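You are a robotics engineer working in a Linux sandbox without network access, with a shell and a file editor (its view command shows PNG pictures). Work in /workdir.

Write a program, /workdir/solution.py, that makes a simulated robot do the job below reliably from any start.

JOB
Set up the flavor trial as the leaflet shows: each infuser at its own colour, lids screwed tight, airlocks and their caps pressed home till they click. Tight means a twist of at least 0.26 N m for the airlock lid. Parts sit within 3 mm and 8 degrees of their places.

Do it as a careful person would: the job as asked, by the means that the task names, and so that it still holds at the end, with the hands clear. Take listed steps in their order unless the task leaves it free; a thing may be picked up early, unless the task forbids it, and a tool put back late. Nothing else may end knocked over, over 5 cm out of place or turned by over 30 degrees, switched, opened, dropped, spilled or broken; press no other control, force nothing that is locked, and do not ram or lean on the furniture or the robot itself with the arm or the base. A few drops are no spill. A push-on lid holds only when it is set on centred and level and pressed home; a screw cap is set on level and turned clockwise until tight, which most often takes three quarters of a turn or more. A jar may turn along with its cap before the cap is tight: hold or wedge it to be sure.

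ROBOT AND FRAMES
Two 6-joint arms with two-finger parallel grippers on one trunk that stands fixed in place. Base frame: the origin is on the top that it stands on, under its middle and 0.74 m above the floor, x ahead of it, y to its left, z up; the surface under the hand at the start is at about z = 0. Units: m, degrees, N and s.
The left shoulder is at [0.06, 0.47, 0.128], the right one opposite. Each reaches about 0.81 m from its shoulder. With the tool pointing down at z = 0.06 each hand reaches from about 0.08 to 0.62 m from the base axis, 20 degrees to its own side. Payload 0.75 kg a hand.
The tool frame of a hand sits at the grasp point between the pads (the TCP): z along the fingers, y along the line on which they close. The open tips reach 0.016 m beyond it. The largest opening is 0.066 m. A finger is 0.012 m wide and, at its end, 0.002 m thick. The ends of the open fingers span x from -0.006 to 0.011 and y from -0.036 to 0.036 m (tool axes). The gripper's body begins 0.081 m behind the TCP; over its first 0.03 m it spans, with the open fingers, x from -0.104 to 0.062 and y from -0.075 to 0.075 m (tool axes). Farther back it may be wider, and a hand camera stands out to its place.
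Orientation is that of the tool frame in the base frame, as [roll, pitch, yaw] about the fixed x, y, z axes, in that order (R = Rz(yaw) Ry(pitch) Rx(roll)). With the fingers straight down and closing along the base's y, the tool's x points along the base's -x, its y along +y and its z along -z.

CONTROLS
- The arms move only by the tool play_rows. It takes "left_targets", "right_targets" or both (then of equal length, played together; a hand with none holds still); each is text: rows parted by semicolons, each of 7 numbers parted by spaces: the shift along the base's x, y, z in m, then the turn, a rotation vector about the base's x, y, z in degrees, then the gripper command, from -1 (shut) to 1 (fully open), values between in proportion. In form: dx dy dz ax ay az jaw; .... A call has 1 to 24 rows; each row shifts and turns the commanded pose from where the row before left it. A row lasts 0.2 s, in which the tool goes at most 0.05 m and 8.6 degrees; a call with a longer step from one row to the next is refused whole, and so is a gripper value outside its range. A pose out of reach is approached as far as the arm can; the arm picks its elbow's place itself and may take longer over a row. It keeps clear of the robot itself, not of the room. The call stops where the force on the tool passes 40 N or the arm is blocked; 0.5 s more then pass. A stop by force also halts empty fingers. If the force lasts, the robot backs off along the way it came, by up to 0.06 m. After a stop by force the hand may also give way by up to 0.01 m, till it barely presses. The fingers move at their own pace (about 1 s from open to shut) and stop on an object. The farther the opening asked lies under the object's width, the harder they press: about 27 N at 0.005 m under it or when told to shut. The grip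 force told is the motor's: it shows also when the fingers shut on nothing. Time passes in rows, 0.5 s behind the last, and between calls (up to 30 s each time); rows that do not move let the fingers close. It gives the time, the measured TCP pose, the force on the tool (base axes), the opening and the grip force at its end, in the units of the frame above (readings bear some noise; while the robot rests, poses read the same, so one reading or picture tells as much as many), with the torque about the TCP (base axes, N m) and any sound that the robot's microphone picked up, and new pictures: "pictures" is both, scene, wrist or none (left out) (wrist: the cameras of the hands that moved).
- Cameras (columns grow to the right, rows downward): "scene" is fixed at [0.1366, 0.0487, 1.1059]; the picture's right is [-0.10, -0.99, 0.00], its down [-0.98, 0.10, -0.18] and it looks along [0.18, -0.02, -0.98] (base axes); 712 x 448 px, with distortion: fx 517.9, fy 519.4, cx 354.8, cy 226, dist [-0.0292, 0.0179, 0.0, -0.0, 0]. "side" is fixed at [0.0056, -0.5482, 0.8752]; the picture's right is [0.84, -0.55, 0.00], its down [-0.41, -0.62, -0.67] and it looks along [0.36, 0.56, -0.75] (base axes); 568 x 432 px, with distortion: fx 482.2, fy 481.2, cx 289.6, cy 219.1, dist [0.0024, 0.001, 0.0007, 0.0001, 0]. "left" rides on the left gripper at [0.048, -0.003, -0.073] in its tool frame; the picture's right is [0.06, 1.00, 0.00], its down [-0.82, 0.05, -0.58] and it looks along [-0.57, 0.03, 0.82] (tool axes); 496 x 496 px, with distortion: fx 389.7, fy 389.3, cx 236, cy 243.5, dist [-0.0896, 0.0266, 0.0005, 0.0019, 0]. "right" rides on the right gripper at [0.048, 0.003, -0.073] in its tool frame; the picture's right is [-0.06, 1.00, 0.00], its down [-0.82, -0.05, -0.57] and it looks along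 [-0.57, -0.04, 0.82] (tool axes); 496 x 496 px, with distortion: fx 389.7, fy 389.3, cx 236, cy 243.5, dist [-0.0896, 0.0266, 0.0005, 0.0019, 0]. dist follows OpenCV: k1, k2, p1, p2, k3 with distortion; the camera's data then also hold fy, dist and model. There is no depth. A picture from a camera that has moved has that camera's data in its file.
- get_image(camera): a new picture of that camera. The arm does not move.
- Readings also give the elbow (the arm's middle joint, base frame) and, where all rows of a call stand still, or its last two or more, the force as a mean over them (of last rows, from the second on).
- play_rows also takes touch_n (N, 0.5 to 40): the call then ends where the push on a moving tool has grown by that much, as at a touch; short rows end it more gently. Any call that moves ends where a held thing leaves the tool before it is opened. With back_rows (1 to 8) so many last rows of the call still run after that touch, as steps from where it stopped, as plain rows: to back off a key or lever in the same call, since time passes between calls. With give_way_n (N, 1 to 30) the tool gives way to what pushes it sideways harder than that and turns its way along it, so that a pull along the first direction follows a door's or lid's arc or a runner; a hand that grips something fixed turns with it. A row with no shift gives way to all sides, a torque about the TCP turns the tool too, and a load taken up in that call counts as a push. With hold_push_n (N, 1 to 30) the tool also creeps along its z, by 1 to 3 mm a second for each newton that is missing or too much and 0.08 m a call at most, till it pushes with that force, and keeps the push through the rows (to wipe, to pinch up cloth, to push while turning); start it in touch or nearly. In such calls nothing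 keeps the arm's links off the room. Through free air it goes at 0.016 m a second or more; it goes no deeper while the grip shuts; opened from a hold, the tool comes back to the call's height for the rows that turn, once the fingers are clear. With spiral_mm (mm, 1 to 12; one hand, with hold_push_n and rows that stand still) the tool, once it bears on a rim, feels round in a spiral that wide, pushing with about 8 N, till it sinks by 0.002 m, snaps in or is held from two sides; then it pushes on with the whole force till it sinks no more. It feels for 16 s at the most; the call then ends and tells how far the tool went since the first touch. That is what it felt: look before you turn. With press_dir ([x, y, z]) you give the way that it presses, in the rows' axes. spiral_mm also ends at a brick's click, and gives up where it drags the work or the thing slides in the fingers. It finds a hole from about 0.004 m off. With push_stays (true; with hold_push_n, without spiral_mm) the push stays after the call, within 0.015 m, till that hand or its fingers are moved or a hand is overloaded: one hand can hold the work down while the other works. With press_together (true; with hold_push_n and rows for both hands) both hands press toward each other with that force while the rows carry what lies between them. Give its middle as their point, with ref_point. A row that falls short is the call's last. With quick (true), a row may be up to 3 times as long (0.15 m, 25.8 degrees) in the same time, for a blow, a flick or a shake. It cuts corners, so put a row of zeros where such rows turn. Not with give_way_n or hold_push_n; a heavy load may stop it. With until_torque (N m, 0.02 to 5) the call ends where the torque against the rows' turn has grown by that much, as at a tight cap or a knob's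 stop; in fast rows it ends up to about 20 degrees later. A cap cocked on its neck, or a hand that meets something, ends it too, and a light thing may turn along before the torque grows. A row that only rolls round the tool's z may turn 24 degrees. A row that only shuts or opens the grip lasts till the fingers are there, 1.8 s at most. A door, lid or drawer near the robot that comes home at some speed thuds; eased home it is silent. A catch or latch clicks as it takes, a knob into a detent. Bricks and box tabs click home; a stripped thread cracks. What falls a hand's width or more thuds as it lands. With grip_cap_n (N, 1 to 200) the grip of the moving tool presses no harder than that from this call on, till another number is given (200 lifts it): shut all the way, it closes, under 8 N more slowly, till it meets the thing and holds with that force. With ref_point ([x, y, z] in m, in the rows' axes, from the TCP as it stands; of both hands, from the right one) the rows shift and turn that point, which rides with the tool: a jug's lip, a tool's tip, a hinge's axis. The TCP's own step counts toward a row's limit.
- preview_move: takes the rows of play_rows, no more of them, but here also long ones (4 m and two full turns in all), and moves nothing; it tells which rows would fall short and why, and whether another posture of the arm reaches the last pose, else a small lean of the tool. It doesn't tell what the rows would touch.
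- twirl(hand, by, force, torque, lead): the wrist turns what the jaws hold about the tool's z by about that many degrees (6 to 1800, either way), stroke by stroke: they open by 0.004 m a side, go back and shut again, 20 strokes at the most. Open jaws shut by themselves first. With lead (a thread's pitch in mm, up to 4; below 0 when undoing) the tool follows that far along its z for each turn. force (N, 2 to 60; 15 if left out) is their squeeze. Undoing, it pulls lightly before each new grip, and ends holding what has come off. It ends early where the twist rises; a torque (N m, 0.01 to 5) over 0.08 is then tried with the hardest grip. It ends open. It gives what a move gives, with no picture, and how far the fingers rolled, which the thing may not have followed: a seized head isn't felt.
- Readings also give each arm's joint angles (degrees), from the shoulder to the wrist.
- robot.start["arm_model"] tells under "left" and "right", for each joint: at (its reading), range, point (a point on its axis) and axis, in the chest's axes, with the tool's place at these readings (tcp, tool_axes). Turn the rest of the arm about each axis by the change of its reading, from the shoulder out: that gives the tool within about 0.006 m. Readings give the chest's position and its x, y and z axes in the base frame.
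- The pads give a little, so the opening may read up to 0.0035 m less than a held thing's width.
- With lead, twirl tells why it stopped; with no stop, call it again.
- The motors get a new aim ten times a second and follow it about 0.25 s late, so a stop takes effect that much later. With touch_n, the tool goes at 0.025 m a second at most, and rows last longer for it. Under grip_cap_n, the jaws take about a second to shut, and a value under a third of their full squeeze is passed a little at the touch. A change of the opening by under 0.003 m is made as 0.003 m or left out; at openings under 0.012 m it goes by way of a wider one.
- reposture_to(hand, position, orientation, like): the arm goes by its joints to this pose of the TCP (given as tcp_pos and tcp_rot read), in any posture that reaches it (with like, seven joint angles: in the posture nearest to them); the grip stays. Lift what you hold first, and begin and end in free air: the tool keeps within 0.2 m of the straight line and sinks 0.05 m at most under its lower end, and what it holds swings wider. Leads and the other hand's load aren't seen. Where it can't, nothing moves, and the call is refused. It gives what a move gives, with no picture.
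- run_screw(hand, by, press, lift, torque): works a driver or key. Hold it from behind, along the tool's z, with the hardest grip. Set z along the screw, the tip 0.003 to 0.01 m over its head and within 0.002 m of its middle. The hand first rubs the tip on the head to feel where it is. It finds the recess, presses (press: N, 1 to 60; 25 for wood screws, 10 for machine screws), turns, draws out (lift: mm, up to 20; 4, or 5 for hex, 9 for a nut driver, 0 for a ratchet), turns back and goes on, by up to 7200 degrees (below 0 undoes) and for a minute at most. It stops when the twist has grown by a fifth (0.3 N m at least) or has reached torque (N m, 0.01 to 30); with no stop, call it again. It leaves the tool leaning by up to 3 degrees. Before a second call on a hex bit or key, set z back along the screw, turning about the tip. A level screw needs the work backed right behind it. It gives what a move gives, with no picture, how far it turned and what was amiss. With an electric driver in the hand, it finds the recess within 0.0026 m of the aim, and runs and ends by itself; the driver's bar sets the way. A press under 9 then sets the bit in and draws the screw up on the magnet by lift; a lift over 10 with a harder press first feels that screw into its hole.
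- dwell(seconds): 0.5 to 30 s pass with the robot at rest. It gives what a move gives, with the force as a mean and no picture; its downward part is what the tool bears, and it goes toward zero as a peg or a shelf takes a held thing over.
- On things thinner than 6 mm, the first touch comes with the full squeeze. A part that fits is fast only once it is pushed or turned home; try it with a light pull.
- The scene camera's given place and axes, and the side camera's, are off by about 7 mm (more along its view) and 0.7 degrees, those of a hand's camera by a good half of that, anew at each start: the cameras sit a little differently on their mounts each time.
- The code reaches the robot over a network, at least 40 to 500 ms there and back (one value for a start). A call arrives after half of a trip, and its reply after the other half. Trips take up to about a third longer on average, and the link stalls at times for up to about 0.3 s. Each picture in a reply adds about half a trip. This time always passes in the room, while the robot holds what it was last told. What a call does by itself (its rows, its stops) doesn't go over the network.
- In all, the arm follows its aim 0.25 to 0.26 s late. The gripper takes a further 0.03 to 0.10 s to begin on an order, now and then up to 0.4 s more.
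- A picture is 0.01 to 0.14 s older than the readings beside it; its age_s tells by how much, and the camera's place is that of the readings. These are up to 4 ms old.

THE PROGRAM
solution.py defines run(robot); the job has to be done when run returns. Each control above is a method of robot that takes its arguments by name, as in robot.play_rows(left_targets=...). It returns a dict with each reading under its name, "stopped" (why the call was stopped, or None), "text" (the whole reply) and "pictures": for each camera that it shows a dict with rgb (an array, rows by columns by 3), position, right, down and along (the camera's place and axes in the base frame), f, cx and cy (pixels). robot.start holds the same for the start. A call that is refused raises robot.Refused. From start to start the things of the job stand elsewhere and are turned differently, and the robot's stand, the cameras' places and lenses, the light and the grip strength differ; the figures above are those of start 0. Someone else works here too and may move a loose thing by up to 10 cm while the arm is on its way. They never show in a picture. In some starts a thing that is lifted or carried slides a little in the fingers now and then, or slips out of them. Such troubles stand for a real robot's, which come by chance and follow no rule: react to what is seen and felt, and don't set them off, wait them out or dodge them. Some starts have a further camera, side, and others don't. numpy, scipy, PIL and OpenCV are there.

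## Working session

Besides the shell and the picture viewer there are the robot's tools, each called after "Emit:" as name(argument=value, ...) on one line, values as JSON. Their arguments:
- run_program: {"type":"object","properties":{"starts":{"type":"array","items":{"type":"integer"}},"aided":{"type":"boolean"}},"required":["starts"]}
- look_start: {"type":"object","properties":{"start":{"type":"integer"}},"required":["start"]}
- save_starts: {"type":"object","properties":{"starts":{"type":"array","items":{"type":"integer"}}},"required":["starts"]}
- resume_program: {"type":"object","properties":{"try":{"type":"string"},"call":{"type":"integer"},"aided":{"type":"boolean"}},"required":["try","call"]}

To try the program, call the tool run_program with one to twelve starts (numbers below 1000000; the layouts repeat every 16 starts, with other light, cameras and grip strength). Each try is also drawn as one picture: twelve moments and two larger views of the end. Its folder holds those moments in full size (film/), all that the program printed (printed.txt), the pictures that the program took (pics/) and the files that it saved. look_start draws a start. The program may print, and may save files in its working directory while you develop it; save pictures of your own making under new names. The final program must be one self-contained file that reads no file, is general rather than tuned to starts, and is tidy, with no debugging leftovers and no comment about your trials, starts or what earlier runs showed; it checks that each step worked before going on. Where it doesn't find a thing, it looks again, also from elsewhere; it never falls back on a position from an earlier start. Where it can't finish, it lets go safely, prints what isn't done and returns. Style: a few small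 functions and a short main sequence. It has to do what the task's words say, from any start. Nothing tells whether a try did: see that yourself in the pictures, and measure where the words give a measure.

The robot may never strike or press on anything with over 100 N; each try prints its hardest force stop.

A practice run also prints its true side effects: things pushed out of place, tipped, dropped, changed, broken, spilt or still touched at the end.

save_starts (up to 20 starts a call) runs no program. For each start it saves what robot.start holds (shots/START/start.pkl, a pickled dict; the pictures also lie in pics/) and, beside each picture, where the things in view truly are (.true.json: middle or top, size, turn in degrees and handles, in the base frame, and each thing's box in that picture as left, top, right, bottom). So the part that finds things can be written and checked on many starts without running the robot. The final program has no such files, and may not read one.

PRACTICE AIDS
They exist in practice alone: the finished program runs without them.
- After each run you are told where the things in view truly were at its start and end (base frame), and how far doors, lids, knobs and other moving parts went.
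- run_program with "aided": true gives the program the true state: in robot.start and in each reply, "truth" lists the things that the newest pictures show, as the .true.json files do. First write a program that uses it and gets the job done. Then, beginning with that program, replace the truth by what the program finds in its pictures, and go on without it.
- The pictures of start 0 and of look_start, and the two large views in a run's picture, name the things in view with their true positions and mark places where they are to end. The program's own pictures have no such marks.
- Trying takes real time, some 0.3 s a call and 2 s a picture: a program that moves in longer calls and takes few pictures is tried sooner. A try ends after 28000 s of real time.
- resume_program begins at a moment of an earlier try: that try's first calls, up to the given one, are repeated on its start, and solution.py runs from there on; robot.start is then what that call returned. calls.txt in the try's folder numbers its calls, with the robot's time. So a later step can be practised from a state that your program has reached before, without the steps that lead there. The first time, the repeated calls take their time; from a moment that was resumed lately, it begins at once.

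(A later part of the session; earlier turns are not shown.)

```bash
cd /workdir && cat src/50_skills.py
```

```text
# ---------------------------------------------------------------- taking and putting

def pick_up(bench, move):
    """Looks at the part from close by till the plan holds, closes on it and checks the grip. Gives the final plan."""
    part, kind = move.part, move.part.kind
    for replans in (2, 1, 0):
        if (arm := move.arm) is None:
            part.slot = part.pose = None
            raise Mishap(f"the {kind.name} is out of reach")
        arm.opening, seen = move.opening, part.middle()
        bench.travel(arm, move.take @ shift(z=-STANDOFF))
        if not bench.examine(arm.view(), part, 8):
            raise Mishap(f"the {kind.name} is not where it was")
        if replans:
            move, seen = plan(bench, part, move.slot), part.middle()
        if move.arm is arm and apart(arm.pose, move.take @ shift(z=-STANDOFF)) < 0.015 and angle_between(arm.pose, move.take) < 12 * DEG:
            break
    arm.opening, short = move.opening, shift(z=kind.hold + kind.depth - kind.height - 0.02)
    line_up(arm, move.take @ short, 1.2 * MM)
    if not bench.examine(arm.view(), part, 3, either_way=True) or angle_between(part.pose, seen) > 12 * DEG:
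        raise Mishap(f"the {kind.name} does not lie as it seemed")
    take = shift(*(part.middle() - seen)[:3, 3]) @ move.take
    if apart(take, move.take) > 0.003:
        line_up(arm, take @ short, 1.2 * MM)
    reach_in(arm, take)
    arm.grip(0)
    arm.held, arm.grasp, part.slot = part, squared(inv(part.pose) @ arm.pose), None
    check_grip(arm)
    return move


def line_up(arm, pose, within=0.7 * MM):
    """Brings the tool exactly to a pose close by."""
    arm.aim = arm.q
    arm.go(arm.line(shift(z=0.006) @ pose))
    arm.settle(pose, within)


def reach_in(arm, pose):
    """Brings the open fingers round a part."""
    arm.go(arm.line(pose, 0.01))
    if 0.003 < (inv(arm.pose) @ pose)[2, 3] < 0.008:
        arm.aim = arm.q
        arm.go(arm.line(pose, 0.01))
    if (inv(arm.pose) @ pose)[2, 3] > 0.004:
        arm.blocked()


def untwisted(grasp):
    """The same grasp with the round part turned about its axis so that the fingers close along its y."""
    return spin(np.pi / 2 - bearing(grasp[:3, 1])) @ grasp


def squared(grasp):
    """The grasp that the pads make of it: they bring the part to their middle, with its axis across their line."""
    grasp = untwisted(grasp)
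    return shift(grasp[0, 3], 0, grasp[2, 3]) @ pitch(np.arctan2(grasp[0, 2], grasp[2, 2]))


def holding(arm):
    return 1.4 * arm.held.kind.radius < arm.width < 2 * arm.held.kind.radius + 0.002


def check_grip(arm):
    if not holding(arm):
        raise Slip(f"the {arm.held.kind.name} is not between the fingers as it should be")


def see_held(arm, view):
    """Measures how the part lies in the fingers. Tells whether it is seen there."""
    def within(slide, swivel):
        return fit(view, kind.edges, arm.pose @ inv(grasp), spread(slide, 0.7, slide, 0.7, swivel, 0.01), apply(grasp, [PAD, 0, kind.depth]))

    part, kind, grasp = arm.held, IN_HAND.get(arm.held.kind, arm.held.kind), squared(arm.grasp)
    check_grip(arm)
    found = within(2, 7 if part.kind is BODY else 3)
    if (found.match < kind.least or kind in (JAR, THERMOMETER)) and (slid := within(6, 9)).match > found.match + 0.06:
        found = slid
    seen = found.match > kind.least * (0.6 if kind.glass else 1)
    if seen:
        part.pose, arm.grasp = found.pose, untwisted(inv(found.pose) @ arm.pose)
    return seen


def see_place(bench, view, kind, slot):
    """Measures where a part of this kind has to go: its pose when it is home, or None if that place is not seen."""
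    seated = [part for part in bench.parts if part.slot is not None]
    at = np.array([*SLOTS[slot], HOLDER.height])
    found = fit(view.without(seated), HOLDER.edges, bench.holder.pose, spread(3, 3, 1.5, 0.2, 0.2, 0.7), at)
    place = shift(*apply(found.pose, [*SLOTS[slot], kind.seat]))
    if found.match < HOLDER.least or found.seen < 0.05:
        place = bench.place(kind, slot)
        if kind not in GOES_ON:
            return None
    else:
        bench.holder.pose = on_table(found.pose)
    if kind not in GOES_ON:
        return place
    base = next(part for part in bench.stack(slot) if part.kind is GOES_ON[kind])
    found = see_in_stack(view, base.kind, shift(z=base.kind.seat - kind.seat) @ place, 0.8)
    if found is None:
        return None
    base.pose = found.pose
    return shift(z=kind.seat - kind.entry) @ shift(*apply(found.pose, [0, 0, kind.entry - base.kind.seat]))


def see_in_stack(view, kind, pose, rise):
    """Fits a part of a stack, which may have rocked in its pocket. Gives None if it is not there."""
    shape = IN_STACK.get(kind, kind)
    found = fit(view, shape.edges, pose, spread(1.5, 1.5, rise, 1.5, 1.5, 0.01), UP * (0.03 - kind.seat))
    if kind is BODY and fit(view, CUP.edges, found.pose, spread(0.3, 0.3, 1.2, 0.5, 0.5, 0.01), draws=300).match < CUP.least:
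        return None
    return found if found.match > shape.least and found.seen > 0.2 else None


def put_in(bench, arm, slot):
    """Lines the held part up with its place by sight, lowers it into it and lets go."""
    part, kind = arm.held, arm.held.kind
    turn = plan_put(bench, arm, kind, squared(arm.grasp), slot, bench.solids(bench.stack(slot)))[1]
    if turn is None:
        raise Mishap(f"the {kind.name}'s place is out of reach")
    bench.travel(arm, bench.place(kind, slot) @ spin(turn) @ peek_pose(kind, arm.grasp))
    view = arm.view()
    if not see_held(arm, view):
        raise Mishap(f"the {kind.name} is not seen in the fingers")
    seat = see_place(bench, view.without([part], 5), kind, slot)
    if seat is None:
        arm.blocked(f"the {kind.name}'s place is not seen")
    with suppress(Slip):
        feel_in(arm, seat @ spin(turn))
    part.slot, part.pose = slot, seat
    let_go(arm)
    check_seat(arm.view(), part)
    part.done = arm.clicked or kind not in FASTENINGS


def feel_in(arm, seat):
    """Lowers the held part till it is seen to be in. Where it meets a rim, it hops on along a spiral."""
    kind, first = arm.held.kind, arm.grasp
    for k in range(18):
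        if angle_between(arm.grasp, first) > 20 * DEG:
            break
        aside, inside = (0.0005 + 0.009 * kind.hold) * k**0.6, kind.inside + 0.15 * MM * k
        grasp, seated = arm.grasp, seat @ shift(aside * np.cos(2.4 * k), aside * np.sin(2.4 * k)) @ arm.grasp
        lower(arm, seated, kind)
        if see_held(arm, arm.view()) and apply(inv(seat) @ arm.held.pose, ring(2 * kind.radius, kind.seat)[:, :3])[:, 2].max() < inside:
            return
        arm.aim, arm.grasp = arm.q, grasp
        arm.go(arm.line(shift(z=kind.entry + 0.009 - kind.seat) @ seated))
        see_held(arm, arm.view())
    arm.blocked(f"the {kind.name} does not go in")


def lower(arm, seated, kind):
    """Takes the held part down through the entry of its place in short steps, till it is there or rests on something."""
    def at(height):
        return shift(z=height - kind.seat) @ seated

    arm.clicked, height, free_lag = False, kind.entry + 0.005, np.inf
    line_up(arm, at(height))
    while True:
        lag = (arm.pose - at(height))[2, 3]
        free_lag = np.clip(lag, 0, free_lag)
        if height + lag < kind.release + 0.001 or lag > free_lag + 0.004:
            return
        height -= 0.0035
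        arm.go(arm.line(at(height), 0.003))


def let_go(arm):
    """Eases off, opens and draws back along the fingers."""
    part, arm.held = arm.held, None
    arm.relax()
    arm.grip(opening_for(part.kind))
    if part.kind is BELL and part.slot is not None:
        come_out_of_cup(arm)
    if part.kind is LID and part.slot is not None:
        come_off_lid(arm)
    arm.go(arm.line(arm.pose @ shift(z=-STANDOFF)))


def come_out_of_cup(arm):
    """Fingers that cannot open round a bell have their tips inside the body and would lift the stack. They close and rise first."""
    for _ in range(3):
        if arm.width < opening_for(BELL) - 0.0015:
            arm.grip(opening_for(BELL, -0.001))
            arm.go(arm.line(shift(z=0.008) @ arm.pose))
            arm.grip(opening_for(BELL))


def come_off_lid(arm):
    """A pad that touches the lid would lift it with its jar. The open fingers slide down a little, which frees a lid that clings,
    and then rise in short steps with the lid midway between them."""
    def aside():
        return apply(inv(arm.pose) @ lid, UP * LID.hold)[1]

    lid = arm.pose @ inv(squared(arm.grasp))
    for _ in range(4):
        arm.go(arm.line(shift(z=-0.003) @ arm.forward(arm.aim) @ shift(y=aside() / 2)))
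        lid = fit(arm.view(), LID.edges, shift(z=0.003) @ arm.pose @ inv(squared(arm.grasp)), spread(2, 2.5, 3, 2, 2, 0.01)).pose
        if abs(aside()) < 0.0033:
            break
    for _ in range(4):
        arm.go(arm.line(arm.forward(arm.aim) @ shift(0, 0.6 * aside(), -0.006)))


def check_seat(view, part):
    """Makes sure that a part is in its place and stands straight there."""
    kind, seat = part.kind, part.pose
    found = see_in_stack(view, kind, *((shift(z=0.003) @ seat, 3) if kind is LID else (seat, 1.2)))
    tipped = fit_tipped(view, CLOSE_UP.get(kind, kind), seat)
    if tipped.match > 0.15 + (found.match if found else kind.least) and (askew(tipped.pose) or not found):
        found = tipped
    if found is None:
        part.slot = part.pose = None
        raise Mishap(f"the {kind.name} did not stay in its place")
    part.pose = found.pose
    if askew(part.pose):
        raise Mishap(f"the {kind.name} sits askew")


def set_down(bench, arm):
    """Puts the held part on the table."""
    part, rest = arm.held, plan_stop(bench, arm)
    bench.travel(arm, shift(z=0.025) @ rest @ arm.grasp)
    see_held(arm, arm.view())
    line_up(arm, shift(z=0.01) @ rest @ arm.grasp, 0.002)
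    arm.go(arm.line(shift(z=-0.001) @ rest @ arm.grasp, 0.004))
    part.pose, part.stops = rest, part.stops + 1
    let_go(arm)


def carry(bench, move):
    move = pick_up(bench, move)
    if move.direct:
        put_in(bench, move.arm, move.slot)
    else:
        set_down(bench, move.arm)


# ---------------------------------------------------------------- screwing and pressing

TIGHT = 0.3    # N m beyond the friction of wrist and thread; the job asks for 0.26


def stand_over(bench, part, grasps, opening, roll=None):
    """Brings a hand over a part of a stack and looks at it. Gives the arm, the easiest grasp and the part's pose, taken as upright."""
    solids, place, options = bench.solids(bench.stack(part.slot)), bench.place(part.kind, part.slot), []
    for arm, grasp in product(bench.arms, grasps):
        cost, turn = best_turn(bench, arm, lambda t: [place @ spin(t) @ grasp], opening, solids)
        if turn is not None:
            options.append((cost + 10 * arm.span(place @ spin(turn) @ grasp) + 100 * (1 + grasp[2, 2]), turn, arm, grasp))
    if not options:
        raise Mishap(f"the {part.kind.name} is out of reach")
    _, turn, arm, grasp = min(options, key=lambda option: option[0])
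    if roll is not None:
        turn += arm.sign * arm.inverse(place @ spin(turn) @ grasp)[5] - roll
    arm.opening = max(opening, 0.05)
    bench.travel(arm, arm.raised(place @ spin(turn) @ grasp, place[2, 3] + part.kind.height + 0.04))
    part.pose = place
    check_seat(arm.view(), part)
    return arm, grasp, shift(*apply(part.pose, UP * grasp[2, 3])) @ shift(z=-grasp[2, 3]) @ spin(turn)


def screw_down(bench, lid):
    """Runs the lid down its thread in long strokes. To tighten it, the jar is leant till it wedges in its pocket."""
    running = []
    for finishing in (False, False, True, False, True):
        arm, grasp, pose = stand_over(bench, lid, [shift(z=0.018) @ leaning(0)], WIDEST, -155 * DEG)
        line_up(arm, shift(z=0.02) @ pose @ grasp, 1.2 * MM)
        reach_in(arm, pose @ grasp)
        arm.grip(0, 200 if finishing else 20)
        arm.held, arm.grasp = lid, grasp
        check_grip(arm)
        if finishing:
            lid.done = tighten(arm, pose, bench.holder.pose[:3, 1], np.median(running[:5])) > TIGHT
        else:
            running += [twist(arm, pose, 61 * DEG) for _ in range(5)]
        let_go(arm)
        if lid.done:
            return
    raise Mishap("the lid does not get tight")


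def tighten(arm, centre, axis, friction):
    """Leans the stack about an axis, step by step, while turning its lid, and sets it upright again. Gives the largest twist."""
    most = 0
    for lean in np.arange(4.5, 9.1, 0.75) * DEG:
        most = max(most, twist(arm, centre, 7 * DEG, lean * axis) - friction)
        if most > 1.3 * TIGHT:
            break
    twist(arm, centre, 7 * DEG)
    return most


def twist(arm, centre, angle, lean=np.zeros(3)):
    """Turns the held lid clockwise, bearing on it lightly, with its stack leant by a rotation vector. Gives the wrist's torque."""
    upright = shift(*centre[:2, 3], arm.pose[2, 3]) @ leaning(bearing(-arm.forward(arm.aim)[:3, 0]) - angle)
    q = arm.inverse(motion(np.r_[0, 0, 0, lean], np.r_[centre[:2, 3], 0.02]) @ upright) + arm.leaning_on(5 * -UP)
    arm.go([np.r_[q[:5], roll] for roll in np.linspace(arm.aim[5], q[5], int(angle / (6.5 * DEG)) + 2)[1:]])
    return -arm.pose[:3, 2] @ arm.reply[arm.name + "_moment"]


def press_home(bench, part):
    """Presses straight down, harder and harder, till the part snaps in. A body is pressed on the tube in its mouth."""
    opening, sunk = (0.0, 0.006) if part.kind is BODY else (0.012, 0)
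    tips = [shift(z=part.kind.height - sunk) @ leaning(0, tilt * DEG) @ shift(-PAD, 0, -0.015) for tilt in (0, -8, 8)]
    arm, grasp, pose = stand_over(bench, part, tips, opening)
    arm.grip(opening)
    arm.clicked = False
    line_up(arm, shift(z=sunk + 0.005) @ pose @ grasp)
    arm.go(arm.line(shift(z=0.001) @ pose @ grasp, 0.004))
    for force in range(8, 50, 5):
        rise = (arm.pose - pose @ grasp)[2, 3]
        if rise < -0.006 or arm.play([arm.inverse(shift(z=rise) @ pose @ grasp) + arm.leaning_on(force * -UP)] * 2) or arm.clicked:
            break
    part.done = arm.clicked
    arm.relax()
    arm.go(arm.line(shift(z=sunk + 0.02) @ arm.pose))
    if not part.done:
        raise Mishap(f"the {part.kind.name} did not click")


FASTENINGS = {LID: screw_down, BODY: press_home, CAP: press_home}
```

```bash
cd /workdir && cat src/90_main.py
```

```text
# ---------------------------------------------------------------- the job

def prepare(bench):
    """Learns where the things and the hands are."""
    bench.survey()
    calibrate(bench)
    bench.rack.pose = None
    bench.survey()


def look_closer(bench, part):
    """Has a closer look at a part where the fixed camera leaves a doubt."""
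    if part.kind is THERMOMETER:
        bench.find_thermometer()
    elif part.pose is not None and (part.kind is BODY or part.likeness < 0.55):
        bench.inspect(part, part.pose)


def locate(bench, part):
    """Finds a part if its place is not known."""
    if part.pose is None and part.kind is THERMOMETER:
        bench.find_thermometer()
    if part.pose is None:
        bench.search(part)


def clear_away(bench, part):
    """Moves a part aside if it would be hard to get at once the stacks have grown beside it."""
    locate(bench, part)
    later = plan(bench.foresee(part.kind), part, 1).cost
    if later > 12 and later > (move := plan(bench, part, None)).cost + 1:
        carry(bench, move)


def advance(bench, kind):
    """Does the next thing that is left to do for the parts of a kind."""
    parts = [part for part in bench.parts if part.kind is kind and not part.done]
    for part in parts:
        if part.slot is not None:
            return carry(bench, plan(bench, part, part.slot)) if askew(part.pose) else FASTENINGS[kind](bench, part)
        locate(bench, part)
    if parts:
        carry(bench, next_move(bench, kind))


def free_hands(bench):
    """Puts down what the hands hold after a mishap, and draws them back. The thermometer hardly stands, so its hole is tried first."""
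    for arm in bench.arms:
        part = arm.held
        if part and part.slot is None and holding(arm):
            if part.kind is THERMOMETER and part.stops < 2:
                part.stops += 1
                put_in(bench, arm, WELL)
            else:
                set_down(bench, arm)
        elif part:
            if part.slot is None:
                part.pose = None
            let_go(arm)
        elif not arm.parked:
            arm.relax()
            arm.play(arm.line(arm.pose @ shift(z=-0.03)))


def persist(step, bench, *details):
    """Does a step, again and again till it works. Gives up when too much has gone wrong."""
    for attempt in range(8):
        try:
            if attempt:
                free_hands(bench)
                bench.check_holder()
            return step(bench, *details)
        except (Mishap, bench.robot.Refused) as mishap:
            print("Trying again:", mishap)
    raise Mishap("too much went wrong")


def run(robot):
    bench = Bench(robot)
    try:
        persist(prepare, bench)
        for step, part in product((look_closer, locate), bench.parts[::-1]):
            persist(step, bench, part)
        for part in bench.parts:
            if part.kind in (LID, BODY, BELL, CAP):
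                persist(clear_away, bench, part)
        for kind in ORDER:
            while not all(part.done for part in bench.parts if part.kind is kind):
                persist(advance, bench, kind)
        print("The flavor trial is set up.")
    except Mishap:
        with suppress(Mishap):
            persist(free_hands, bench)
        print("Not done:", ", ".join(part.kind.name for part in bench.parts if not part.done))
    for arm in bench.arms:
        bench.park(arm)
```

```bash
cd /workdir && (python3 -m pyflakes solution.py 2>&1 | head) ; cp solution.py old/solution_075.py && rm -rf old/src_075 && cp -r src old/src_075 && echo '{"mishaps":14}' > dev/cfg.json && diff <(cat old/src_068/*.py) solution.py | head -200
```

```text
python3.13: No module named pyflakes
612a613,616
> def hues_of(look):
>     return np.array([hue for name, hue in HUES.items() if name.startswith(look)])
> 
> 
622c626
<     hues = np.array([hue for name, hue in HUES.items() if name.startswith(look)])
---
>     hues = hues_of(look)
671,679c675,695
< def read_tags(view, holder):
<     """The colours of the tags, pocket by pocket."""
<     def colour(x, y):
<         line = stroke((x - 0.02, y, HOLDER.height), (x + 0.02, y, HOLDER.height))[:, :3]
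<         return np.median(colour_of(sample(view.rgb, view.project(line, holder)[None])[0]), 0)[:2]
< 
<     wood = np.median([colour(x, 0.0365) for x, _ in SLOTS[:WELL]], 0)
<     tints = [unit(colour(x, -0.0347) - wood) for x, _ in SLOTS[:WELL]]
<     return max(permutations(FLAVOURS), key=lambda hues: sum(t @ unit(np.array(HUES[h][:2])) for t, h in zip(tints, hues)))
---
> def has_colour(view, part):
>     """Whether a close picture shows the part's own colour within its outline, against what lies round it. Glass has none."""
>     outline, near, far = (view.without([part], margin).open for margin in (1, 7, 31))
>     if part.kind.glass or not (near > far).any():
>         return True
>     tint = np.median(colour_of(view.rgb[view.open > outline]), 0) - np.median(colour_of(view.rgb[near > far]), 0)
>     own, white = (max(unit(hues_of(look)[:, :2]) @ tint[:2]) for look in (part.look, "white"))
>     return signs_of(part.look, tint) > 0 and (own >= white or own > 0.5)
> 
> 
> def tag_tints(view, holder):
>     """How the tag of each pocket differs in colour from the holder's wood: not at all where one of them is out of sight."""
>     points = [(x + along, y, HOLDER.height) for y in (-0.0347, 0.0365) for x, _ in SLOTS[:WELL] for along in np.linspace(-0.02, 0.02, 11)]
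>     uv = view.project(points, holder).reshape(2 * WELL, -1, 2)
>     tags, wood = np.median(colour_of(sample(view.rgb, uv)), 1).reshape(2, WELL, 3)
>     return (tags - wood)[:, :2] * sample(view.open, uv).reshape(2, WELL, -1).all((0, 2))[:, None]
> 
> 
> def flavours_of(tints):
>     """The colours, pocket by pocket, that agree best with the tints of the tags."""
>     return max(permutations(FLAVOURS), key=lambda names: sum(tint @ unit(hues_of(name)[0, :2]) for tint, name in zip(tints, names)))
692c708
<         self.camera_error, self.clutter, self.bare, self.tags, self.tried = np.eye(4), None, None, None, []
---
>         self.camera_error, self.clutter, self.bare, self.tags, self.tried = np.eye(4), None, None, np.zeros((WELL, 2)), []
726d741
<             self.tags = self.tags or read_tags(view, block.pose)
727a743
>         self.tags += tag_tints(whole, self.holder.pose)
742c758
<         for x, y in product((0.25, 0.45), (0, 0.27, -0.27)):
---
>         for x, y in product((0.15, 0.3, 0.45), (0.1, -0.1, 0.3, -0.3)):
854a871,872
>         if not has_colour(view, replace(part, pose=found.pose)):
>             found.match = 0
951c969
<     """Shows each hand's camera its own fingers and the holder from many sides, to learn where the hand truly is."""
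---
>     """Shows each hand's camera its own fingers and the holder from many sides, to learn where the hand truly is. Reads the tags too."""
972a991
>             bench.tags += tag_tints(view, found.pose) * (found.match > 0.35)
1106c1125,1126
<     slots = [bench.tags.index(part.look) for part in loose] if kind is INFUSER else sorted(free, key=lambda slot: bench.place(kind, slot)[1, 3])
---
>     free.sort(key=lambda slot: bench.place(kind, slot)[1, 3])
>     slots = [flavours_of(bench.tags).index(part.look) for part in loose] if kind is INFUSER else free
1301,1302c1321,1326
<     """A lid may cling to one of the open pads and would be lifted with it. Sliding the fingers down a little frees it."""
<     aside = 0
---
>     """A pad that touches the lid would lift it with its jar. The open fingers slide down a little, which frees a lid that clings,
>     and then rise in short steps with the lid midway between them."""
>     def aside():
>         return apply(inv(arm.pose) @ lid, UP * LID.hold)[1]
> 
>     lid = arm.pose @ inv(squared(arm.grasp))
1304,1307c1328,1330
<         arm.go(arm.line(shift(z=-0.003) @ arm.forward(arm.aim) @ shift(y=aside / 2)))
<         found = fit(arm.view(), LID.edges, shift(z=0.003) @ arm.pose @ inv(squared(arm.grasp)), spread(2, 2.5, 3, 2, 2, 0.01))
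<         aside = apply(inv(arm.pose) @ found.pose, UP * LID.hold)[1]
<         if abs(aside) < 0.0033:
---
>         arm.go(arm.line(shift(z=-0.003) @ arm.forward(arm.aim) @ shift(y=aside() / 2)))
>         lid = fit(arm.view(), LID.edges, shift(z=0.003) @ arm.pose @ inv(squared(arm.grasp)), spread(2, 2.5, 3, 2, 2, 0.01)).pose
>         if abs(aside()) < 0.0033:
1308a1332,1333
>     for _ in range(4):
>         arm.go(arm.line(arm.forward(arm.aim) @ shift(0, 0.6 * aside(), -0.006)))
1441c1466
< def locate(bench, part):
---
> def look_closer(bench, part):
1446a1472,1477
> 
> 
> def locate(bench, part):
>     """Finds a part if its place is not known."""
>     if part.pose is None and part.kind is THERMOMETER:
>         bench.find_thermometer()
1453,1454c1484
<     if part.pose is None:
<         bench.search(part)
---
>     locate(bench, part)
1466,1467c1496
<         if part.pose is None:
<             locate(bench, part)
---
>         locate(bench, part)
1508,1509c1537,1538
<         for part in bench.parts[::-1]:
<             persist(locate, bench, part)
---
>         for step, part in product((look_closer, locate), bench.parts[::-1]):
>             persist(step, bench, part)
```

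Emit:
run_program(starts=[336,337,338,339,340,341,342,343,344,345,346,347], aided=false)

```text
start 336: the program ran to its end; ended at 2009 s after 1092 calls; force stops 0; side effects: none; picture: runs/075_start336/film.png
truly, at the start (base frame, m): jar holder middle [0.33, 0.04, 0.017], turned -90.0 degrees; trial jar middle [0.13, 0.026, 0.048], turned -160.0 degrees; ginger infuser middle [0.456, 0.291, 0.024], turned 6.0 degrees; airlock bell middle [0.479, -0.149, 0.019], turned 88.0 degrees; trial jar middle [0.384, 0.421, 0.048], turned -169.0 degrees; berry infuser middle [0.279, 0.444, 0.024], turned 23.0 degrees; airlock bell middle [0.524, -0.013, 0.019], turned 76.0 degrees; trial jar middle [0.489, 0.406, 0.048], turned -41.0 degrees; mint infuser middle [0.343, 0.323, 0.024], turned -74.0 degrees; airlock bell middle [0.092, -0.085, 0.019], turned 157.0 degrees; stick thermometer middle [0.455, -0.05, 0.067], turned -90.0 degrees; airlock lid middle [0.232, -0.248, 0.011], turned 132.0 degrees; airlock body middle [0.407, 0.162, 0.018], turned -157.0 degrees; airlock cap middle [0.235, 0.197, 0.006], turned 169.0 degrees; airlock lid middle [0.337, -0.193, 0.011], turned -29.0 degrees; airlock body middle [0.484, 0.2, 0.018], turned 142.0 degrees
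truly, at the end (base frame, m): jar holder middle [0.329, 0.039, 0.017], turned -90.0 degrees; trial jar middle [0.332, -0.033, 0.056], turned -148.0 degrees; ginger infuser middle [0.333, 0.158, 0.083], turned -101.0 degrees; airlock bell middle [0.332, -0.034, 0.154], turned 84.0 degrees; trial jar middle [0.333, 0.158, 0.056], turned 91.0 degrees; berry infuser middle [0.333, 0.063, 0.083], turned -102.0 degrees; airlock bell middle [0.332, 0.158, 0.154], turned 75.0 degrees; trial jar middle [0.333, 0.062, 0.056], turned -153.0 degrees; mint infuser middle [0.332, -0.032, 0.083], turned -45.0 degrees; airlock bell middle [0.331, 0.061, 0.154], turned 156.0 degrees; stick thermometer middle [0.332, -0.1, 0.072], turned -88.0 degrees; airlock lid middle [0.332, -0.033, 0.103], turned -42.0 degrees; airlock body middle [0.333, 0.062, 0.136], turned 167.0 degrees; airlock cap middle [0.333, 0.158, 0.173], turned 169.0 degrees; airlock lid middle [0.333, 0.062, 0.103], turned 86.0 degrees; airlock body middle [0.333, 0.158, 0.136], turned -99.0 degrees
Trying again: the jar is not where it was
Trying again: the jar is not where it was
Trying again: the lid is not where it was
The flavor trial is set up.

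start 337: the program ran to its end; ended at 1734 s after 1118 calls; force stops 0; side effects: none; picture: runs/075_start337/film.png
truly, at the start (base frame, m): jar holder middle [0.315, -0.015, 0.017], turned -86.0 degrees; trial jar middle [0.149, 0.249, 0.048], turned -17.0 degrees; ginger infuser middle [0.465, 0.281, 0.024], turned -133.0 degrees; airlock bell middle [0.337, -0.379, 0.019], turned -133.0 degrees; trial jar middle [0.286, 0.253, 0.048], turned 98.0 degrees; berry infuser middle [0.188, 0.358, 0.024], turned -174.0 degrees; airlock bell middle [0.279, -0.304, 0.019], turned -22.0 degrees; trial jar middle [0.384, 0.24, 0.048], turned -78.0 degrees; mint infuser middle [0.287, 0.351, 0.024], turned -90.0 degrees; airlock bell middle [0.45, -0.264, 0.019], turned -107.0 degrees; stick thermometer middle [0.405, -0.1, 0.067], turned -90.0 degrees; airlock lid middle [0.178, -0.232, 0.011], turned 15.0 degrees; airlock body middle [0.476, 0.148, 0.018], turned -61.0 degrees; airlock cap middle [0.112, 0.1, 0.006], turned 139.0 degrees; airlock lid middle [0.305, -0.238, 0.011], turned -90.0 degrees; airlock body middle [0.488, -0.069, 0.018], turned -17.0 degrees
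truly, at the end (base frame, m): jar holder middle [0.314, -0.014, 0.017], turned -86.0 degrees; trial jar middle [0.316, 0.009, 0.056], turned -112.0 degrees; airlock bell middle [0.323, -0.085, 0.154], turned -131.0 degrees; trial jar middle [0.31, 0.103, 0.056], turned -5.0 degrees; berry infuser middle [0.316, 0.009, 0.083], turned 177.0 degrees; airlock bell middle [0.318, 0.009, 0.154], turned -141.0 degrees; trial jar middle [0.323, -0.086, 0.056], turned 4.0 degrees; mint infuser middle [0.323, -0.086, 0.083], turned -51.0 degrees; airlock bell middle [0.309, 0.102, 0.154], turned 51.0 degrees; stick thermometer middle [0.328, -0.153, 0.072], turned -93.0 degrees; airlock lid middle [0.316, 0.009, 0.103], turned 88.0 degrees; airlock body middle [0.31, 0.103, 0.136], turned -150.0 degrees; airlock cap middle [0.31, 0.103, 0.173], turned 134.0 degrees; airlock lid middle [0.323, -0.086, 0.103], turned -8.0 degrees; airlock body middle [0.316, 0.009, 0.136], turned 35.0 degrees; airlock cap middle [0.316, 0.009, 0.173], turned -78.0 degrees
Trying again: the airlock body is not where it was
The flavor trial is set up.

start 338: the program ran to its end; ended at 1751 s after 1017 calls; force stops 0; side effects: none; picture: runs/075_start338/film.png
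truly, at the start (base frame, m): jar holder middle [0.33, -0.01, 0.017], turned -90.0 degrees; trial jar middle [0.139, 0.095, 0.048], turned 88.0 degrees; ginger infuser middle [0.517, 0.303, 0.024], turned 111.0 degrees; airlock bell middle [0.404, -0.053, 0.019], turned 117.0 degrees; trial jar middle [0.172, 0.298, 0.048], turned 62.0 degrees; berry infuser middle [0.369, 0.28, 0.024], turned -164.0 degrees; airlock bell middle [0.544, -0.291, 0.019], turned -175.0 degrees; trial jar middle [0.458, 0.216, 0.048], turned 141.0 degrees; mint infuser middle [0.38, 0.382, 0.024], turned 104.0 degrees; airlock bell middle [0.271, -0.35, 0.019], turned -154.0 degrees; stick thermometer middle [0.455, -0.1, 0.067], turned -90.0 degrees; airlock lid middle [0.22, -0.245, 0.011], turned -75.0 degrees; airlock body middle [0.487, -0.188, 0.018], turned 87.0 degrees; airlock cap middle [0.231, -0.014, 0.006], turned -95.0 degrees; airlock lid middle [0.355, -0.231, 0.011], turned -71.0 degrees; airlock body middle [0.275, 0.28, 0.018], turned 93.0 degrees
truly, at the end (base frame, m): jar holder middle [0.329, -0.01, 0.017], turned -90.0 degrees; trial jar middle [0.332, -0.082, 0.056], turned -1.0 degrees; ginger infuser middle [0.333, 0.107, 0.083], turned -2.0 degrees; trial jar middle [0.333, 0.108, 0.056], turned -49.0 degrees; berry infuser middle [0.333, 0.014, 0.083], turned 170.0 degrees; airlock bell middle [0.332, 0.013, 0.154], turned -84.0 degrees; trial jar middle [0.333, 0.013, 0.056], turned 29.0 degrees; mint infuser middle [0.333, -0.082, 0.083], turned 126.0 degrees; airlock bell middle [0.331, -0.081, 0.154], turned -156.0 degrees; stick thermometer middle [0.332, -0.149, 0.072], turned -51.0 degrees; airlock lid middle [0.333, 0.013, 0.103], turned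 -13.0 degrees; airlock body middle [0.332, -0.082, 0.136], turned -58.0 degrees; airlock cap middle [0.333, 0.013, 0.173], turned 178.0 degrees; airlock lid middle [0.333, 0.108, 0.103], turned -8.0 degrees; airlock body middle [0.333, 0.108, 0.136], turned 23.0 degrees; airlock cap middle [0.333, 0.108, 0.173], turned 16.0 degrees
The flavor trial is set up.

start 339: the program ran to its end; ended at 1530 s after 989 calls; force stops 0; side effects: none; picture: runs/075_start339/film.png
truly, at the start (base frame, m): jar holder middle [0.277, 0.012, 0.017], turned 89.0 degrees; trial jar middle [0.188, 0.253, 0.048], turned -95.0 degrees; ginger infuser middle [0.391, 0.359, 0.024], turned -97.0 degrees; airlock bell middle [0.202, -0.12, 0.019], turned -112.0 degrees; trial jar middle [0.567, 0.199, 0.048], turned 136.0 degrees; berry infuser middle [0.202, 0.359, 0.024], turned 80.0 degrees; airlock bell middle [0.384, -0.335, 0.019], turned -156.0 degrees; trial jar middle [0.387, 0.192, 0.048], turned 56.0 degrees; mint infuser middle [0.293, 0.265, 0.024], turned -116.0 degrees; airlock bell middle [0.503, -0.072, 0.019], turned -129.0 degrees; stick thermometer middle [0.388, -0.083, 0.067], turned -101.0 degrees; airlock lid middle [0.178, -0.302, 0.011], turned 70.0 degrees; airlock body middle [0.477, 0.243, 0.018], turned -176.0 degrees; airlock cap middle [0.124, 0.043, 0.006], turned -60.0 degrees; airlock lid middle [0.285, -0.235, 0.011], turned -41.0 degrees; airlock body middle [0.137, 0.146, 0.018], turned 102.0 degrees
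truly, at the end (base frame, m): jar holder middle [0.275, 0.014, 0.017], turned 88.0 degrees; trial jar middle [0.274, 0.086, 0.056], turned 152.0 degrees; ginger infuser middle [0.268, -0.105, 0.082], turned -78.0 degrees; airlock bell middle [0.269, -0.01, 0.154], turned -111.0 degrees; trial jar middle [0.27, -0.009, 0.056], turned 1.0 degrees; berry infuser middle [0.27, -0.009, 0.083], turned 78.0 degrees; airlock bell middle [0.268, -0.106, 0.154], turned -153.0 degrees; trial jar middle [0.268, -0.104, 0.056], turned -62.0 degrees; mint infuser middle [0.274, 0.085, 0.082], turned 129.0 degrees; airlock bell middle [0.274, 0.085, 0.154], turned -111.0 degrees; stick thermometer middle [0.275, 0.153, 0.072], turned -100.0 degrees; airlock lid middle [0.268, -0.104, 0.103], turned 155.0 degrees; airlock body middle [0.274, 0.086, 0.136], turned -142.0 degrees; airlock cap middle [0.274, 0.086, 0.173], turned -53.0 degrees; airlock lid middle [0.27, -0.009, 0.103], turned 149.0 degrees; airlock body middle [0.27, -0.009, 0.136], turned -150.0 degrees
The flavor trial is set up.

start 340: the program ran to its end; ended at 2112 s after 1138 calls; force stops 0; side effects: none; picture: runs/075_start340/film.png
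truly, at the start (base frame, m): jar holder middle [0.361, 0.053, 0.017], turned -85.0 degrees; trial jar middle [0.124, -0.035, 0.048], turned 73.0 degrees; ginger infuser middle [0.538, 0.287, 0.024], turned 89.0 degrees; airlock bell middle [0.209, -0.098, 0.019], turned -151.0 degrees; trial jar middle [0.299, 0.294, 0.048], turned 162.0 degrees; berry infuser middle [0.196, 0.317, 0.024], turned -60.0 degrees; airlock bell middle [0.125, -0.253, 0.019], turned -154.0 degrees; trial jar middle [0.127, 0.122, 0.048], turned 58.0 degrees; mint infuser middle [0.414, 0.287, 0.024], turned 7.0 degrees; airlock bell middle [0.172, -0.164, 0.019], turned 46.0 degrees; stick thermometer middle [0.455, -0.05, 0.067], turned -90.0 degrees; airlock lid middle [0.267, -0.17, 0.011], turned -94.0 degrees; airlock body middle [0.267, 0.414, 0.018], turned -79.0 degrees; airlock cap middle [0.219, 0.128, 0.006], turned 114.0 degrees; airlock lid middle [0.356, -0.209, 0.011], turned -103.0 degrees; airlock body middle [0.534, -0.072, 0.018], turned 155.0 degrees
truly, at the end (base frame, m): jar holder middle [0.359, 0.053, 0.017], turned -85.0 degrees; trial jar middle [0.368, -0.019, 0.056], turned 82.0 degrees; ginger infuser middle [0.352, 0.171, 0.083], turned -18.0 degrees; airlock bell middle [0.35, 0.172, 0.154], turned -150.0 degrees; trial jar middle [0.352, 0.171, 0.056], turned 63.0 degrees; berry infuser middle [0.361, 0.076, 0.082], turned -172.0 degrees; airlock bell middle [0.367, -0.018, 0.154], turned -33.0 degrees; trial jar middle [0.361, 0.076, 0.056], turned -56.0 degrees; mint infuser middle [0.369, -0.019, 0.083], turned 46.0 degrees; airlock bell middle [0.359, 0.077, 0.154], turned 122.0 degrees; stick thermometer middle [0.374, -0.085, 0.072], turned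 -91.0 degrees; airlock lid middle [0.352, 0.171, 0.103], turned -18.0 degrees; airlock body middle [0.352, 0.171, 0.136], turned 32.0 degrees; airlock cap middle [0.352, 0.171, 0.173], turned 118.0 degrees; airlock lid middle [0.368, -0.019, 0.103], turned -15.0 degrees; airlock body middle [0.368, -0.019, 0.136], turned 134.0 degrees
Trying again: the jar is not where it was
Trying again: the jar is not where it was
The flavor trial is set up.

start 341: the program ran to its end; ended at 1474 s after 1043 calls; force stops 0; side effects: none; picture: runs/075_start341/film.png
truly, at the start (base frame, m): jar holder middle [0.325, 0.024, 0.017], turned -95.0 degrees; trial jar middle [0.281, 0.271, 0.048], turned 16.0 degrees; ginger infuser middle [0.51, 0.406, 0.024], turned -179.0 degrees; airlock bell middle [0.582, -0.334, 0.019], turned 178.0 degrees; trial jar middle [0.064, 0.26, 0.048], turned -54.0 degrees; berry infuser middle [0.175, 0.33, 0.024], turned -79.0 degrees; airlock bell middle [0.29, -0.35, 0.019], turned -145.0 degrees; trial jar middle [0.172, 0.245, 0.048], turned -88.0 degrees; mint infuser middle [0.49, 0.281, 0.024], turned 171.0 degrees; airlock bell middle [0.44, -0.107, 0.019], turned -106.0 degrees; stick thermometer middle [0.42, -0.047, 0.067], turned -94.0 degrees; airlock lid middle [0.281, -0.204, 0.011], turned -94.0 degrees; airlock body middle [0.512, 0.01, 0.018], turned 40.0 degrees; airlock cap middle [0.221, 0.11, 0.006], turned 168.0 degrees; airlock lid middle [0.365, -0.192, 0.011], turned -86.0 degrees; airlock body middle [0.533, 0.186, 0.018], turned -136.0 degrees
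truly, at the end (base frame, m): jar holder middle [0.323, 0.024, 0.017], turned -95.0 degrees; trial jar middle [0.338, 0.141, 0.056], turned -97.0 degrees; ginger infuser middle [0.337, 0.141, 0.083], turned 68.0 degrees; airlock bell middle [0.327, 0.045, 0.154], turned -88.0 degrees; trial jar middle [0.329, 0.046, 0.056], turned -155.0 degrees; berry infuser middle [0.329, 0.046, 0.083], turned -111.0 degrees; airlock bell middle [0.32, -0.048, 0.154], turned 119.0 degrees; trial jar middle [0.32, -0.049, 0.056], turned -31.0 degrees; mint infuser middle [0.321, -0.049, 0.083], turned 145.0 degrees; airlock bell middle [0.336, 0.14, 0.154], turned -167.0 degrees; stick thermometer middle [0.314, -0.115, 0.072], turned -94.0 degrees; airlock lid middle [0.329, 0.046, 0.103], turned -22.0 degrees; airlock body middle [0.329, 0.046, 0.136], turned -168.0 degrees; airlock cap middle [0.338, 0.141, 0.173], turned 170.0 degrees; airlock lid middle [0.338, 0.141, 0.103], turned 86.0 degrees; airlock body middle [0.338, 0.141, 0.136], turned -141.0 degrees
The flavor trial is set up.

start 342: the program ran to its end; ended at 1607 s after 1116 calls; force stops 0; side effects: none; picture: runs/075_start342/film.png
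truly, at the start (base frame, m): jar holder middle [0.37, 0.013, 0.017], turned -90.0 degrees; trial jar middle [0.127, 0.222, 0.048], turned 154.0 degrees; ginger infuser middle [0.495, 0.329, 0.024], turned 55.0 degrees; airlock bell middle [0.28, -0.12, 0.019], turned -124.0 degrees; trial jar middle [0.264, 0.468, 0.048], turned 89.0 degrees; berry infuser middle [0.234, 0.286, 0.024], turned -51.0 degrees; airlock bell middle [0.452, -0.275, 0.019], turned -162.0 degrees; trial jar middle [0.502, 0.214, 0.048], turned -93.0 degrees; mint infuser middle [0.392, 0.299, 0.024], turned -39.0 degrees; airlock bell middle [0.4, -0.247, 0.019], turned 143.0 degrees; stick thermometer middle [0.473, -0.073, 0.067], turned -97.0 degrees; airlock lid middle [0.171, -0.154, 0.011], turned -153.0 degrees; airlock body middle [0.315, 0.238, 0.018], turned -6.0 degrees; airlock cap middle [0.258, 0.155, 0.006], turned -83.0 degrees; airlock lid middle [0.276, -0.238, 0.011], turned -179.0 degrees; airlock body middle [0.49, -0.206, 0.018], turned -63.0 degrees
truly, at the end (base frame, m): jar holder middle [0.37, 0.012, 0.017], turned -91.0 degrees; trial jar middle [0.373, 0.035, 0.056], turned 30.0 degrees; ginger infuser middle [0.375, 0.131, 0.083], turned -69.0 degrees; airlock bell middle [0.373, 0.13, 0.154], turned 140.0 degrees; trial jar middle [0.375, 0.13, 0.056], turned -27.0 degrees; berry infuser middle [0.373, 0.036, 0.083], turned -60.0 degrees; airlock bell middle [0.371, -0.059, 0.154], turned 10.0 degrees; trial jar middle [0.373, -0.059, 0.056], turned 138.0 degrees; mint infuser middle [0.372, -0.059, 0.082], turned -1.0 degrees; airlock bell middle [0.372, 0.034, 0.154], turned -27.0 degrees; stick thermometer middle [0.372, -0.127, 0.072], turned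 -96.0 degrees; airlock lid middle [0.373, 0.035, 0.103], turned -103.0 degrees; airlock body middle [0.375, 0.13, 0.136], turned 25.0 degrees; airlock cap middle [0.375, 0.13, 0.173], turned -91.0 degrees; airlock lid middle [0.373, -0.059, 0.103], turned 5.0 degrees; airlock body middle [0.373, -0.059, 0.136], turned 149.0 degrees
Trying again: the airlock bell is not where it was
The flavor trial is set up.

start 343: the program ran to its end; ended at 1582 s after 1053 calls; force stops 0; side effects: none; picture: runs/075_start343/film.png
truly, at the start (base frame, m): jar holder middle [0.335, 0.007, 0.017], turned -90.0 degrees; trial jar middle [0.076, 0.213, 0.048], turned -156.0 degrees; ginger infuser middle [0.483, 0.378, 0.024], turned 29.0 degrees; airlock bell middle [0.465, -0.34, 0.019], turned -33.0 degrees; trial jar middle [0.227, 0.419, 0.048], turned 15.0 degrees; berry infuser middle [0.138, 0.306, 0.024], turned -101.0 degrees; airlock bell middle [0.412, -0.284, 0.019], turned -67.0 degrees; trial jar middle [0.48, 0.156, 0.048], turned -66.0 degrees; mint infuser middle [0.268, 0.33, 0.024], turned 93.0 degrees; airlock bell middle [0.154, -0.116, 0.019], turned -102.0 degrees; stick thermometer middle [0.473, -0.107, 0.067], turned -89.0 degrees; airlock lid middle [0.204, -0.222, 0.011], turned -111.0 degrees; airlock body middle [0.418, -0.029, 0.026], turned 25.0 degrees; airlock cap middle [0.238, 0.262, 0.006], turned 163.0 degrees; airlock lid middle [0.34, -0.24, 0.011], turned 48.0 degrees; airlock body middle [0.368, 0.278, 0.018], turned -144.0 degrees
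truly, at the end (base frame, m): jar holder middle [0.333, 0.005, 0.017], turned -90.0 degrees; trial jar middle [0.337, 0.029, 0.056], turned 91.0 degrees; ginger infuser middle [0.338, 0.125, 0.083], turned -78.0 degrees; airlock bell middle [0.335, -0.066, 0.154], turned -30.0 degrees; trial jar middle [0.338, 0.124, 0.056], turned -120.0 degrees; berry infuser middle [0.338, 0.029, 0.083], turned -93.0 degrees; airlock bell middle [0.338, 0.029, 0.154], turned 110.0 degrees; trial jar middle [0.336, -0.067, 0.056], turned 176.0 degrees; mint infuser middle [0.337, -0.067, 0.082], turned 135.0 degrees; airlock bell middle [0.336, 0.122, 0.154], turned -103.0 degrees; stick thermometer middle [0.336, -0.134, 0.072], turned -58.0 degrees; airlock lid middle [0.337, 0.029, 0.103], turned -51.0 degrees; airlock body middle [0.336, -0.067, 0.136], turned -17.0 degrees; airlock cap middle [0.338, 0.124, 0.173], turned 163.0 degrees; airlock lid middle [0.336, -0.067, 0.103], turned 132.0 degrees; airlock body middle [0.337, 0.029, 0.136], turned 99.0 degrees
The flavor trial is set up.

start 344: the program ran to its end; ended at 1425 s after 1032 calls; force stops 0; side effects: none; picture: runs/075_start344/film.png
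truly, at the start (base frame, m): jar holder middle [0.32, 0.016, 0.017], turned -91.0 degrees; trial jar middle [0.36, 0.405, 0.048], turned -80.0 degrees; ginger infuser middle [0.504, 0.379, 0.024], turned -116.0 degrees; airlock bell middle [0.115, -0.104, 0.019], turned 174.0 degrees; trial jar middle [0.596, 0.24, 0.048], turned -110.0 degrees; berry infuser middle [0.269, 0.269, 0.024], turned 80.0 degrees; airlock bell middle [0.465, -0.158, 0.019], turned 108.0 degrees; trial jar middle [0.113, 0.28, 0.048], turned -108.0 degrees; mint infuser middle [0.391, 0.295, 0.024], turned 65.0 degrees; airlock bell middle [0.518, 0.095, 0.019], turned 99.0 degrees; stick thermometer middle [0.45, -0.062, 0.067], turned -77.0 degrees; airlock lid middle [0.201, -0.196, 0.011], turned -3.0 degrees; airlock body middle [0.511, 0.162, 0.018], turned 24.0 degrees; airlock cap middle [0.1, 0.064, 0.006], turned 164.0 degrees; airlock lid middle [0.286, -0.258, 0.011], turned -90.0 degrees; airlock body middle [0.48, 0.221, 0.018], turned 66.0 degrees
truly, at the end (base frame, m): jar holder middle [0.319, 0.014, 0.017], turned -91.0 degrees; trial jar middle [0.325, 0.132, 0.056], turned 174.0 degrees; ginger infuser middle [0.325, 0.131, 0.083], turned 144.0 degrees; airlock bell middle [0.321, 0.036, 0.154], turned 174.0 degrees; trial jar middle [0.321, -0.058, 0.056], turned 118.0 degrees; berry infuser middle [0.323, 0.037, 0.083], turned -30.0 degrees; airlock bell middle [0.321, -0.057, 0.154], turned 81.0 degrees; trial jar middle [0.323, 0.036, 0.056], turned 144.0 degrees; mint infuser middle [0.321, -0.059, 0.082], turned 84.0 degrees; airlock bell middle [0.324, 0.133, 0.154], turned 100.0 degrees; stick thermometer middle [0.319, -0.125, 0.072], turned -56.0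 degrees; airlock lid middle [0.325, 0.132, 0.103], turned 66.0 degrees; airlock body middle [0.321, -0.058, 0.136], turned 135.0 degrees; airlock cap middle [0.323, 0.036, 0.173], turned -86.0 degrees; airlock lid middle [0.321, -0.058, 0.103], turned -9.0 degrees; airlock body middle [0.325, 0.132, 0.136], turned 33.0 degrees
Trying again: the lid is not where it was
The flavor trial is set up.

start 345: the program ran to its end; ended at 1437 s after 1035 calls; force stops 0; side effects: none; picture: runs/075_start345/film.png
truly, at the start (base frame, m): jar holder middle [0.28, -0.01, 0.017], turned -90.0 degrees; trial jar middle [0.162, 0.219, 0.048], turned 166.0 degrees; ginger infuser middle [0.389, 0.414, 0.024], turned 64.0 degrees; airlock bell middle [0.481, -0.311, 0.019], turned 141.0 degrees; trial jar middle [0.063, 0.223, 0.048], turned 109.0 degrees; berry infuser middle [0.268, 0.331, 0.024], turned -98.0 degrees; airlock bell middle [0.337, -0.347, 0.019], turned 121.0 degrees; trial jar middle [0.431, 0.21, 0.048], turned 179.0 degrees; mint infuser middle [0.349, 0.229, 0.024], turned 45.0 degrees; airlock bell middle [0.359, -0.193, 0.019], turned -38.0 degrees; stick thermometer middle [0.373, -0.094, 0.067], turned -86.0 degrees; airlock lid middle [0.106, -0.272, 0.011], turned -106.0 degrees; airlock body middle [0.46, -0.226, 0.018], turned 63.0 degrees; airlock cap middle [0.128, 0.129, 0.006], turned 86.0 degrees; airlock lid middle [0.359, -0.275, 0.011], turned -111.0 degrees; airlock body middle [0.252, 0.201, 0.018], turned 166.0 degrees
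truly, at the end (base frame, m): jar holder middle [0.278, -0.011, 0.017], turned -90.0 degrees; trial jar middle [0.282, 0.012, 0.056], turned 60.0 degrees; ginger infuser middle [0.283, 0.108, 0.082], turned -49.0 degrees; airlock bell middle [0.283, 0.01, 0.154], turned -28.0 degrees; trial jar middle [0.283, 0.108, 0.056], turned 1.0 degrees; berry infuser middle [0.282, 0.012, 0.083], turned 163.0 degrees; airlock bell middle [0.28, -0.083, 0.154], turned 125.0 degrees; trial jar middle [0.282, -0.083, 0.056], turned -146.0 degrees; mint infuser middle [0.283, -0.083, 0.083], turned 63.0 degrees; airlock bell middle [0.281, 0.109, 0.154], turned -140.0 degrees; stick thermometer middle [0.281, -0.15, 0.072], turned -136.0 degrees; airlock lid middle [0.282, 0.012, 0.103], turned 65.0 degrees; airlock body middle [0.282, 0.012, 0.136], turned -158.0 degrees; airlock cap middle [0.283, 0.108, 0.173], turned 92.0 degrees; airlock lid middle [0.282, -0.083, 0.103], turned -31.0 degrees; airlock body middle [0.283, 0.108, 0.136], turned 7.0 degrees
The flavor trial is set up.

start 346: the program ran to its end; ended at 2248 s after 1215 calls; force stops 0; side effects: none; picture: runs/075_start346/film.png
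truly, at the start (base frame, m): jar holder middle [0.359, 0.054, 0.017], turned -95.0 degrees; trial jar middle [0.138, 0.222, 0.048], turned -179.0 degrees; ginger infuser middle [0.496, 0.319, 0.024], turned -126.0 degrees; airlock bell middle [0.059, -0.136, 0.019], turned 97.0 degrees; trial jar middle [0.583, 0.243, 0.048], turned -53.0 degrees; berry infuser middle [0.242, 0.306, 0.024], turned -81.0 degrees; airlock bell middle [0.149, -0.295, 0.019], turned -78.0 degrees; trial jar middle [0.394, 0.337, 0.048], turned -30.0 degrees; mint infuser middle [0.343, 0.461, 0.024], turned -98.0 degrees; airlock bell middle [0.354, -0.302, 0.019], turned -5.0 degrees; stick thermometer middle [0.48, -0.018, 0.067], turned -89.0 degrees; airlock lid middle [0.252, -0.219, 0.011], turned 149.0 degrees; airlock body middle [0.521, -0.109, 0.018], turned 176.0 degrees; airlock cap middle [0.147, 0.072, 0.006], turned 10.0 degrees; airlock lid middle [0.344, -0.208, 0.011], turned -99.0 degrees; airlock body middle [0.432, -0.18, 0.018], turned 166.0 degrees
truly, at the end (base frame, m): jar holder middle [0.357, 0.051, 0.017], turned -95.0 degrees; trial jar middle [0.354, -0.021, 0.056], turned 48.0 degrees; ginger infuser middle [0.372, 0.168, 0.083], turned 136.0 degrees; airlock bell middle [0.37, 0.167, 0.154], turned 100.0 degrees; trial jar middle [0.363, 0.074, 0.056], turned -168.0 degrees; berry infuser middle [0.363, 0.074, 0.083], turned 171.0 degrees; airlock bell middle [0.362, 0.072, 0.154], turned 162.0 degrees; trial jar middle [0.372, 0.168, 0.056], turned -124.0 degrees; mint infuser middle [0.354, -0.02, 0.082], turned -157.0 degrees; airlock bell middle [0.355, -0.021, 0.154], turned -9.0 degrees; stick thermometer middle [0.348, -0.087, 0.072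], turned -89.0 degrees; airlock lid middle [0.354, -0.021, 0.103], turned -119.0 degrees; airlock body middle [0.363, 0.074, 0.136], turned -154.0 degrees; airlock cap middle [0.363, 0.074, 0.173], turned 159.0 degrees; airlock lid middle [0.372, 0.168, 0.103], turned 101.0 degrees; airlock body middle [0.354, -0.021, 0.136], turned -169.0 degrees
Trying again: the airlock body does not lie as it seemed
Trying again: the airlock body does not lie as it seemed
The flavor trial is set up.

start 347: the program ran to its end; ended at 1541 s after 1049 calls; force stops 0; side effects: none; picture: runs/075_start347/film.png
truly, at the start (base frame, m): jar holder middle [0.28, -0.01, 0.017], turned -90.0 degrees; trial jar middle [0.189, -0.09, 0.048], turned -112.0 degrees; ginger infuser middle [0.523, 0.257, 0.024], turned -47.0 degrees; airlock bell middle [0.178, -0.182, 0.019], turned -142.0 degrees; trial jar middle [0.371, 0.31, 0.048], turned -4.0 degrees; berry infuser middle [0.139, 0.33, 0.024], turned 22.0 degrees; airlock bell middle [0.355, -0.137, 0.019], turned 59.0 degrees; trial jar middle [0.385, 0.194, 0.048], turned -32.0 degrees; mint infuser middle [0.294, 0.24, 0.024], turned -154.0 degrees; airlock bell middle [0.469, -0.086, 0.019], turned -45.0 degrees; stick thermometer middle [0.405, -0.1, 0.067], turned -90.0 degrees; airlock lid middle [0.075, -0.164, 0.011], turned 87.0 degrees; airlock body middle [0.362, 0.03, 0.018], turned 162.0 degrees; airlock cap middle [0.136, 0.121, 0.006], turned -71.0 degrees; airlock lid middle [0.17, -0.262, 0.011], turned 118.0 degrees; airlock body middle [0.464, 0.109, 0.018], turned -151.0 degrees
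truly, at the end (base frame, m): jar holder middle [0.279, -0.01, 0.017], turned -90.0 degrees; trial jar middle [0.283, -0.082, 0.056], turned 174.0 degrees; ginger infuser middle [0.282, 0.107, 0.083], turned -130.0 degrees; airlock bell middle [0.284, -0.081, 0.154], turned -135.0 degrees; trial jar middle [0.283, 0.108, 0.056], turned -95.0 degrees; berry infuser middle [0.283, 0.013, 0.083], turned 20.0 degrees; airlock bell middle [0.281, 0.015, 0.154], turned 63.0 degrees; trial jar middle [0.283, 0.013, 0.056], turned -121.0 degrees; airlock bell middle [0.281, 0.107, 0.154], turned -53.0 degrees; stick thermometer middle [0.283, -0.149, 0.072], turned -90.0 degrees; airlock lid middle [0.283, 0.108, 0.103], turned 174.0 degrees; airlock body middle [0.283, 0.013, 0.136], turned -131.0 degrees; airlock cap middle [0.283, 0.108, 0.173], turned -68.0 degrees; airlock lid middle [0.283, 0.013, 0.103], turned -41.0 degrees; airlock body middle [0.283, 0.108, 0.136], turned 8.0 degrees; airlock cap middle [0.283, 0.013, 0.173], turned 121.0 degrees
The flavor trial is set up.
```

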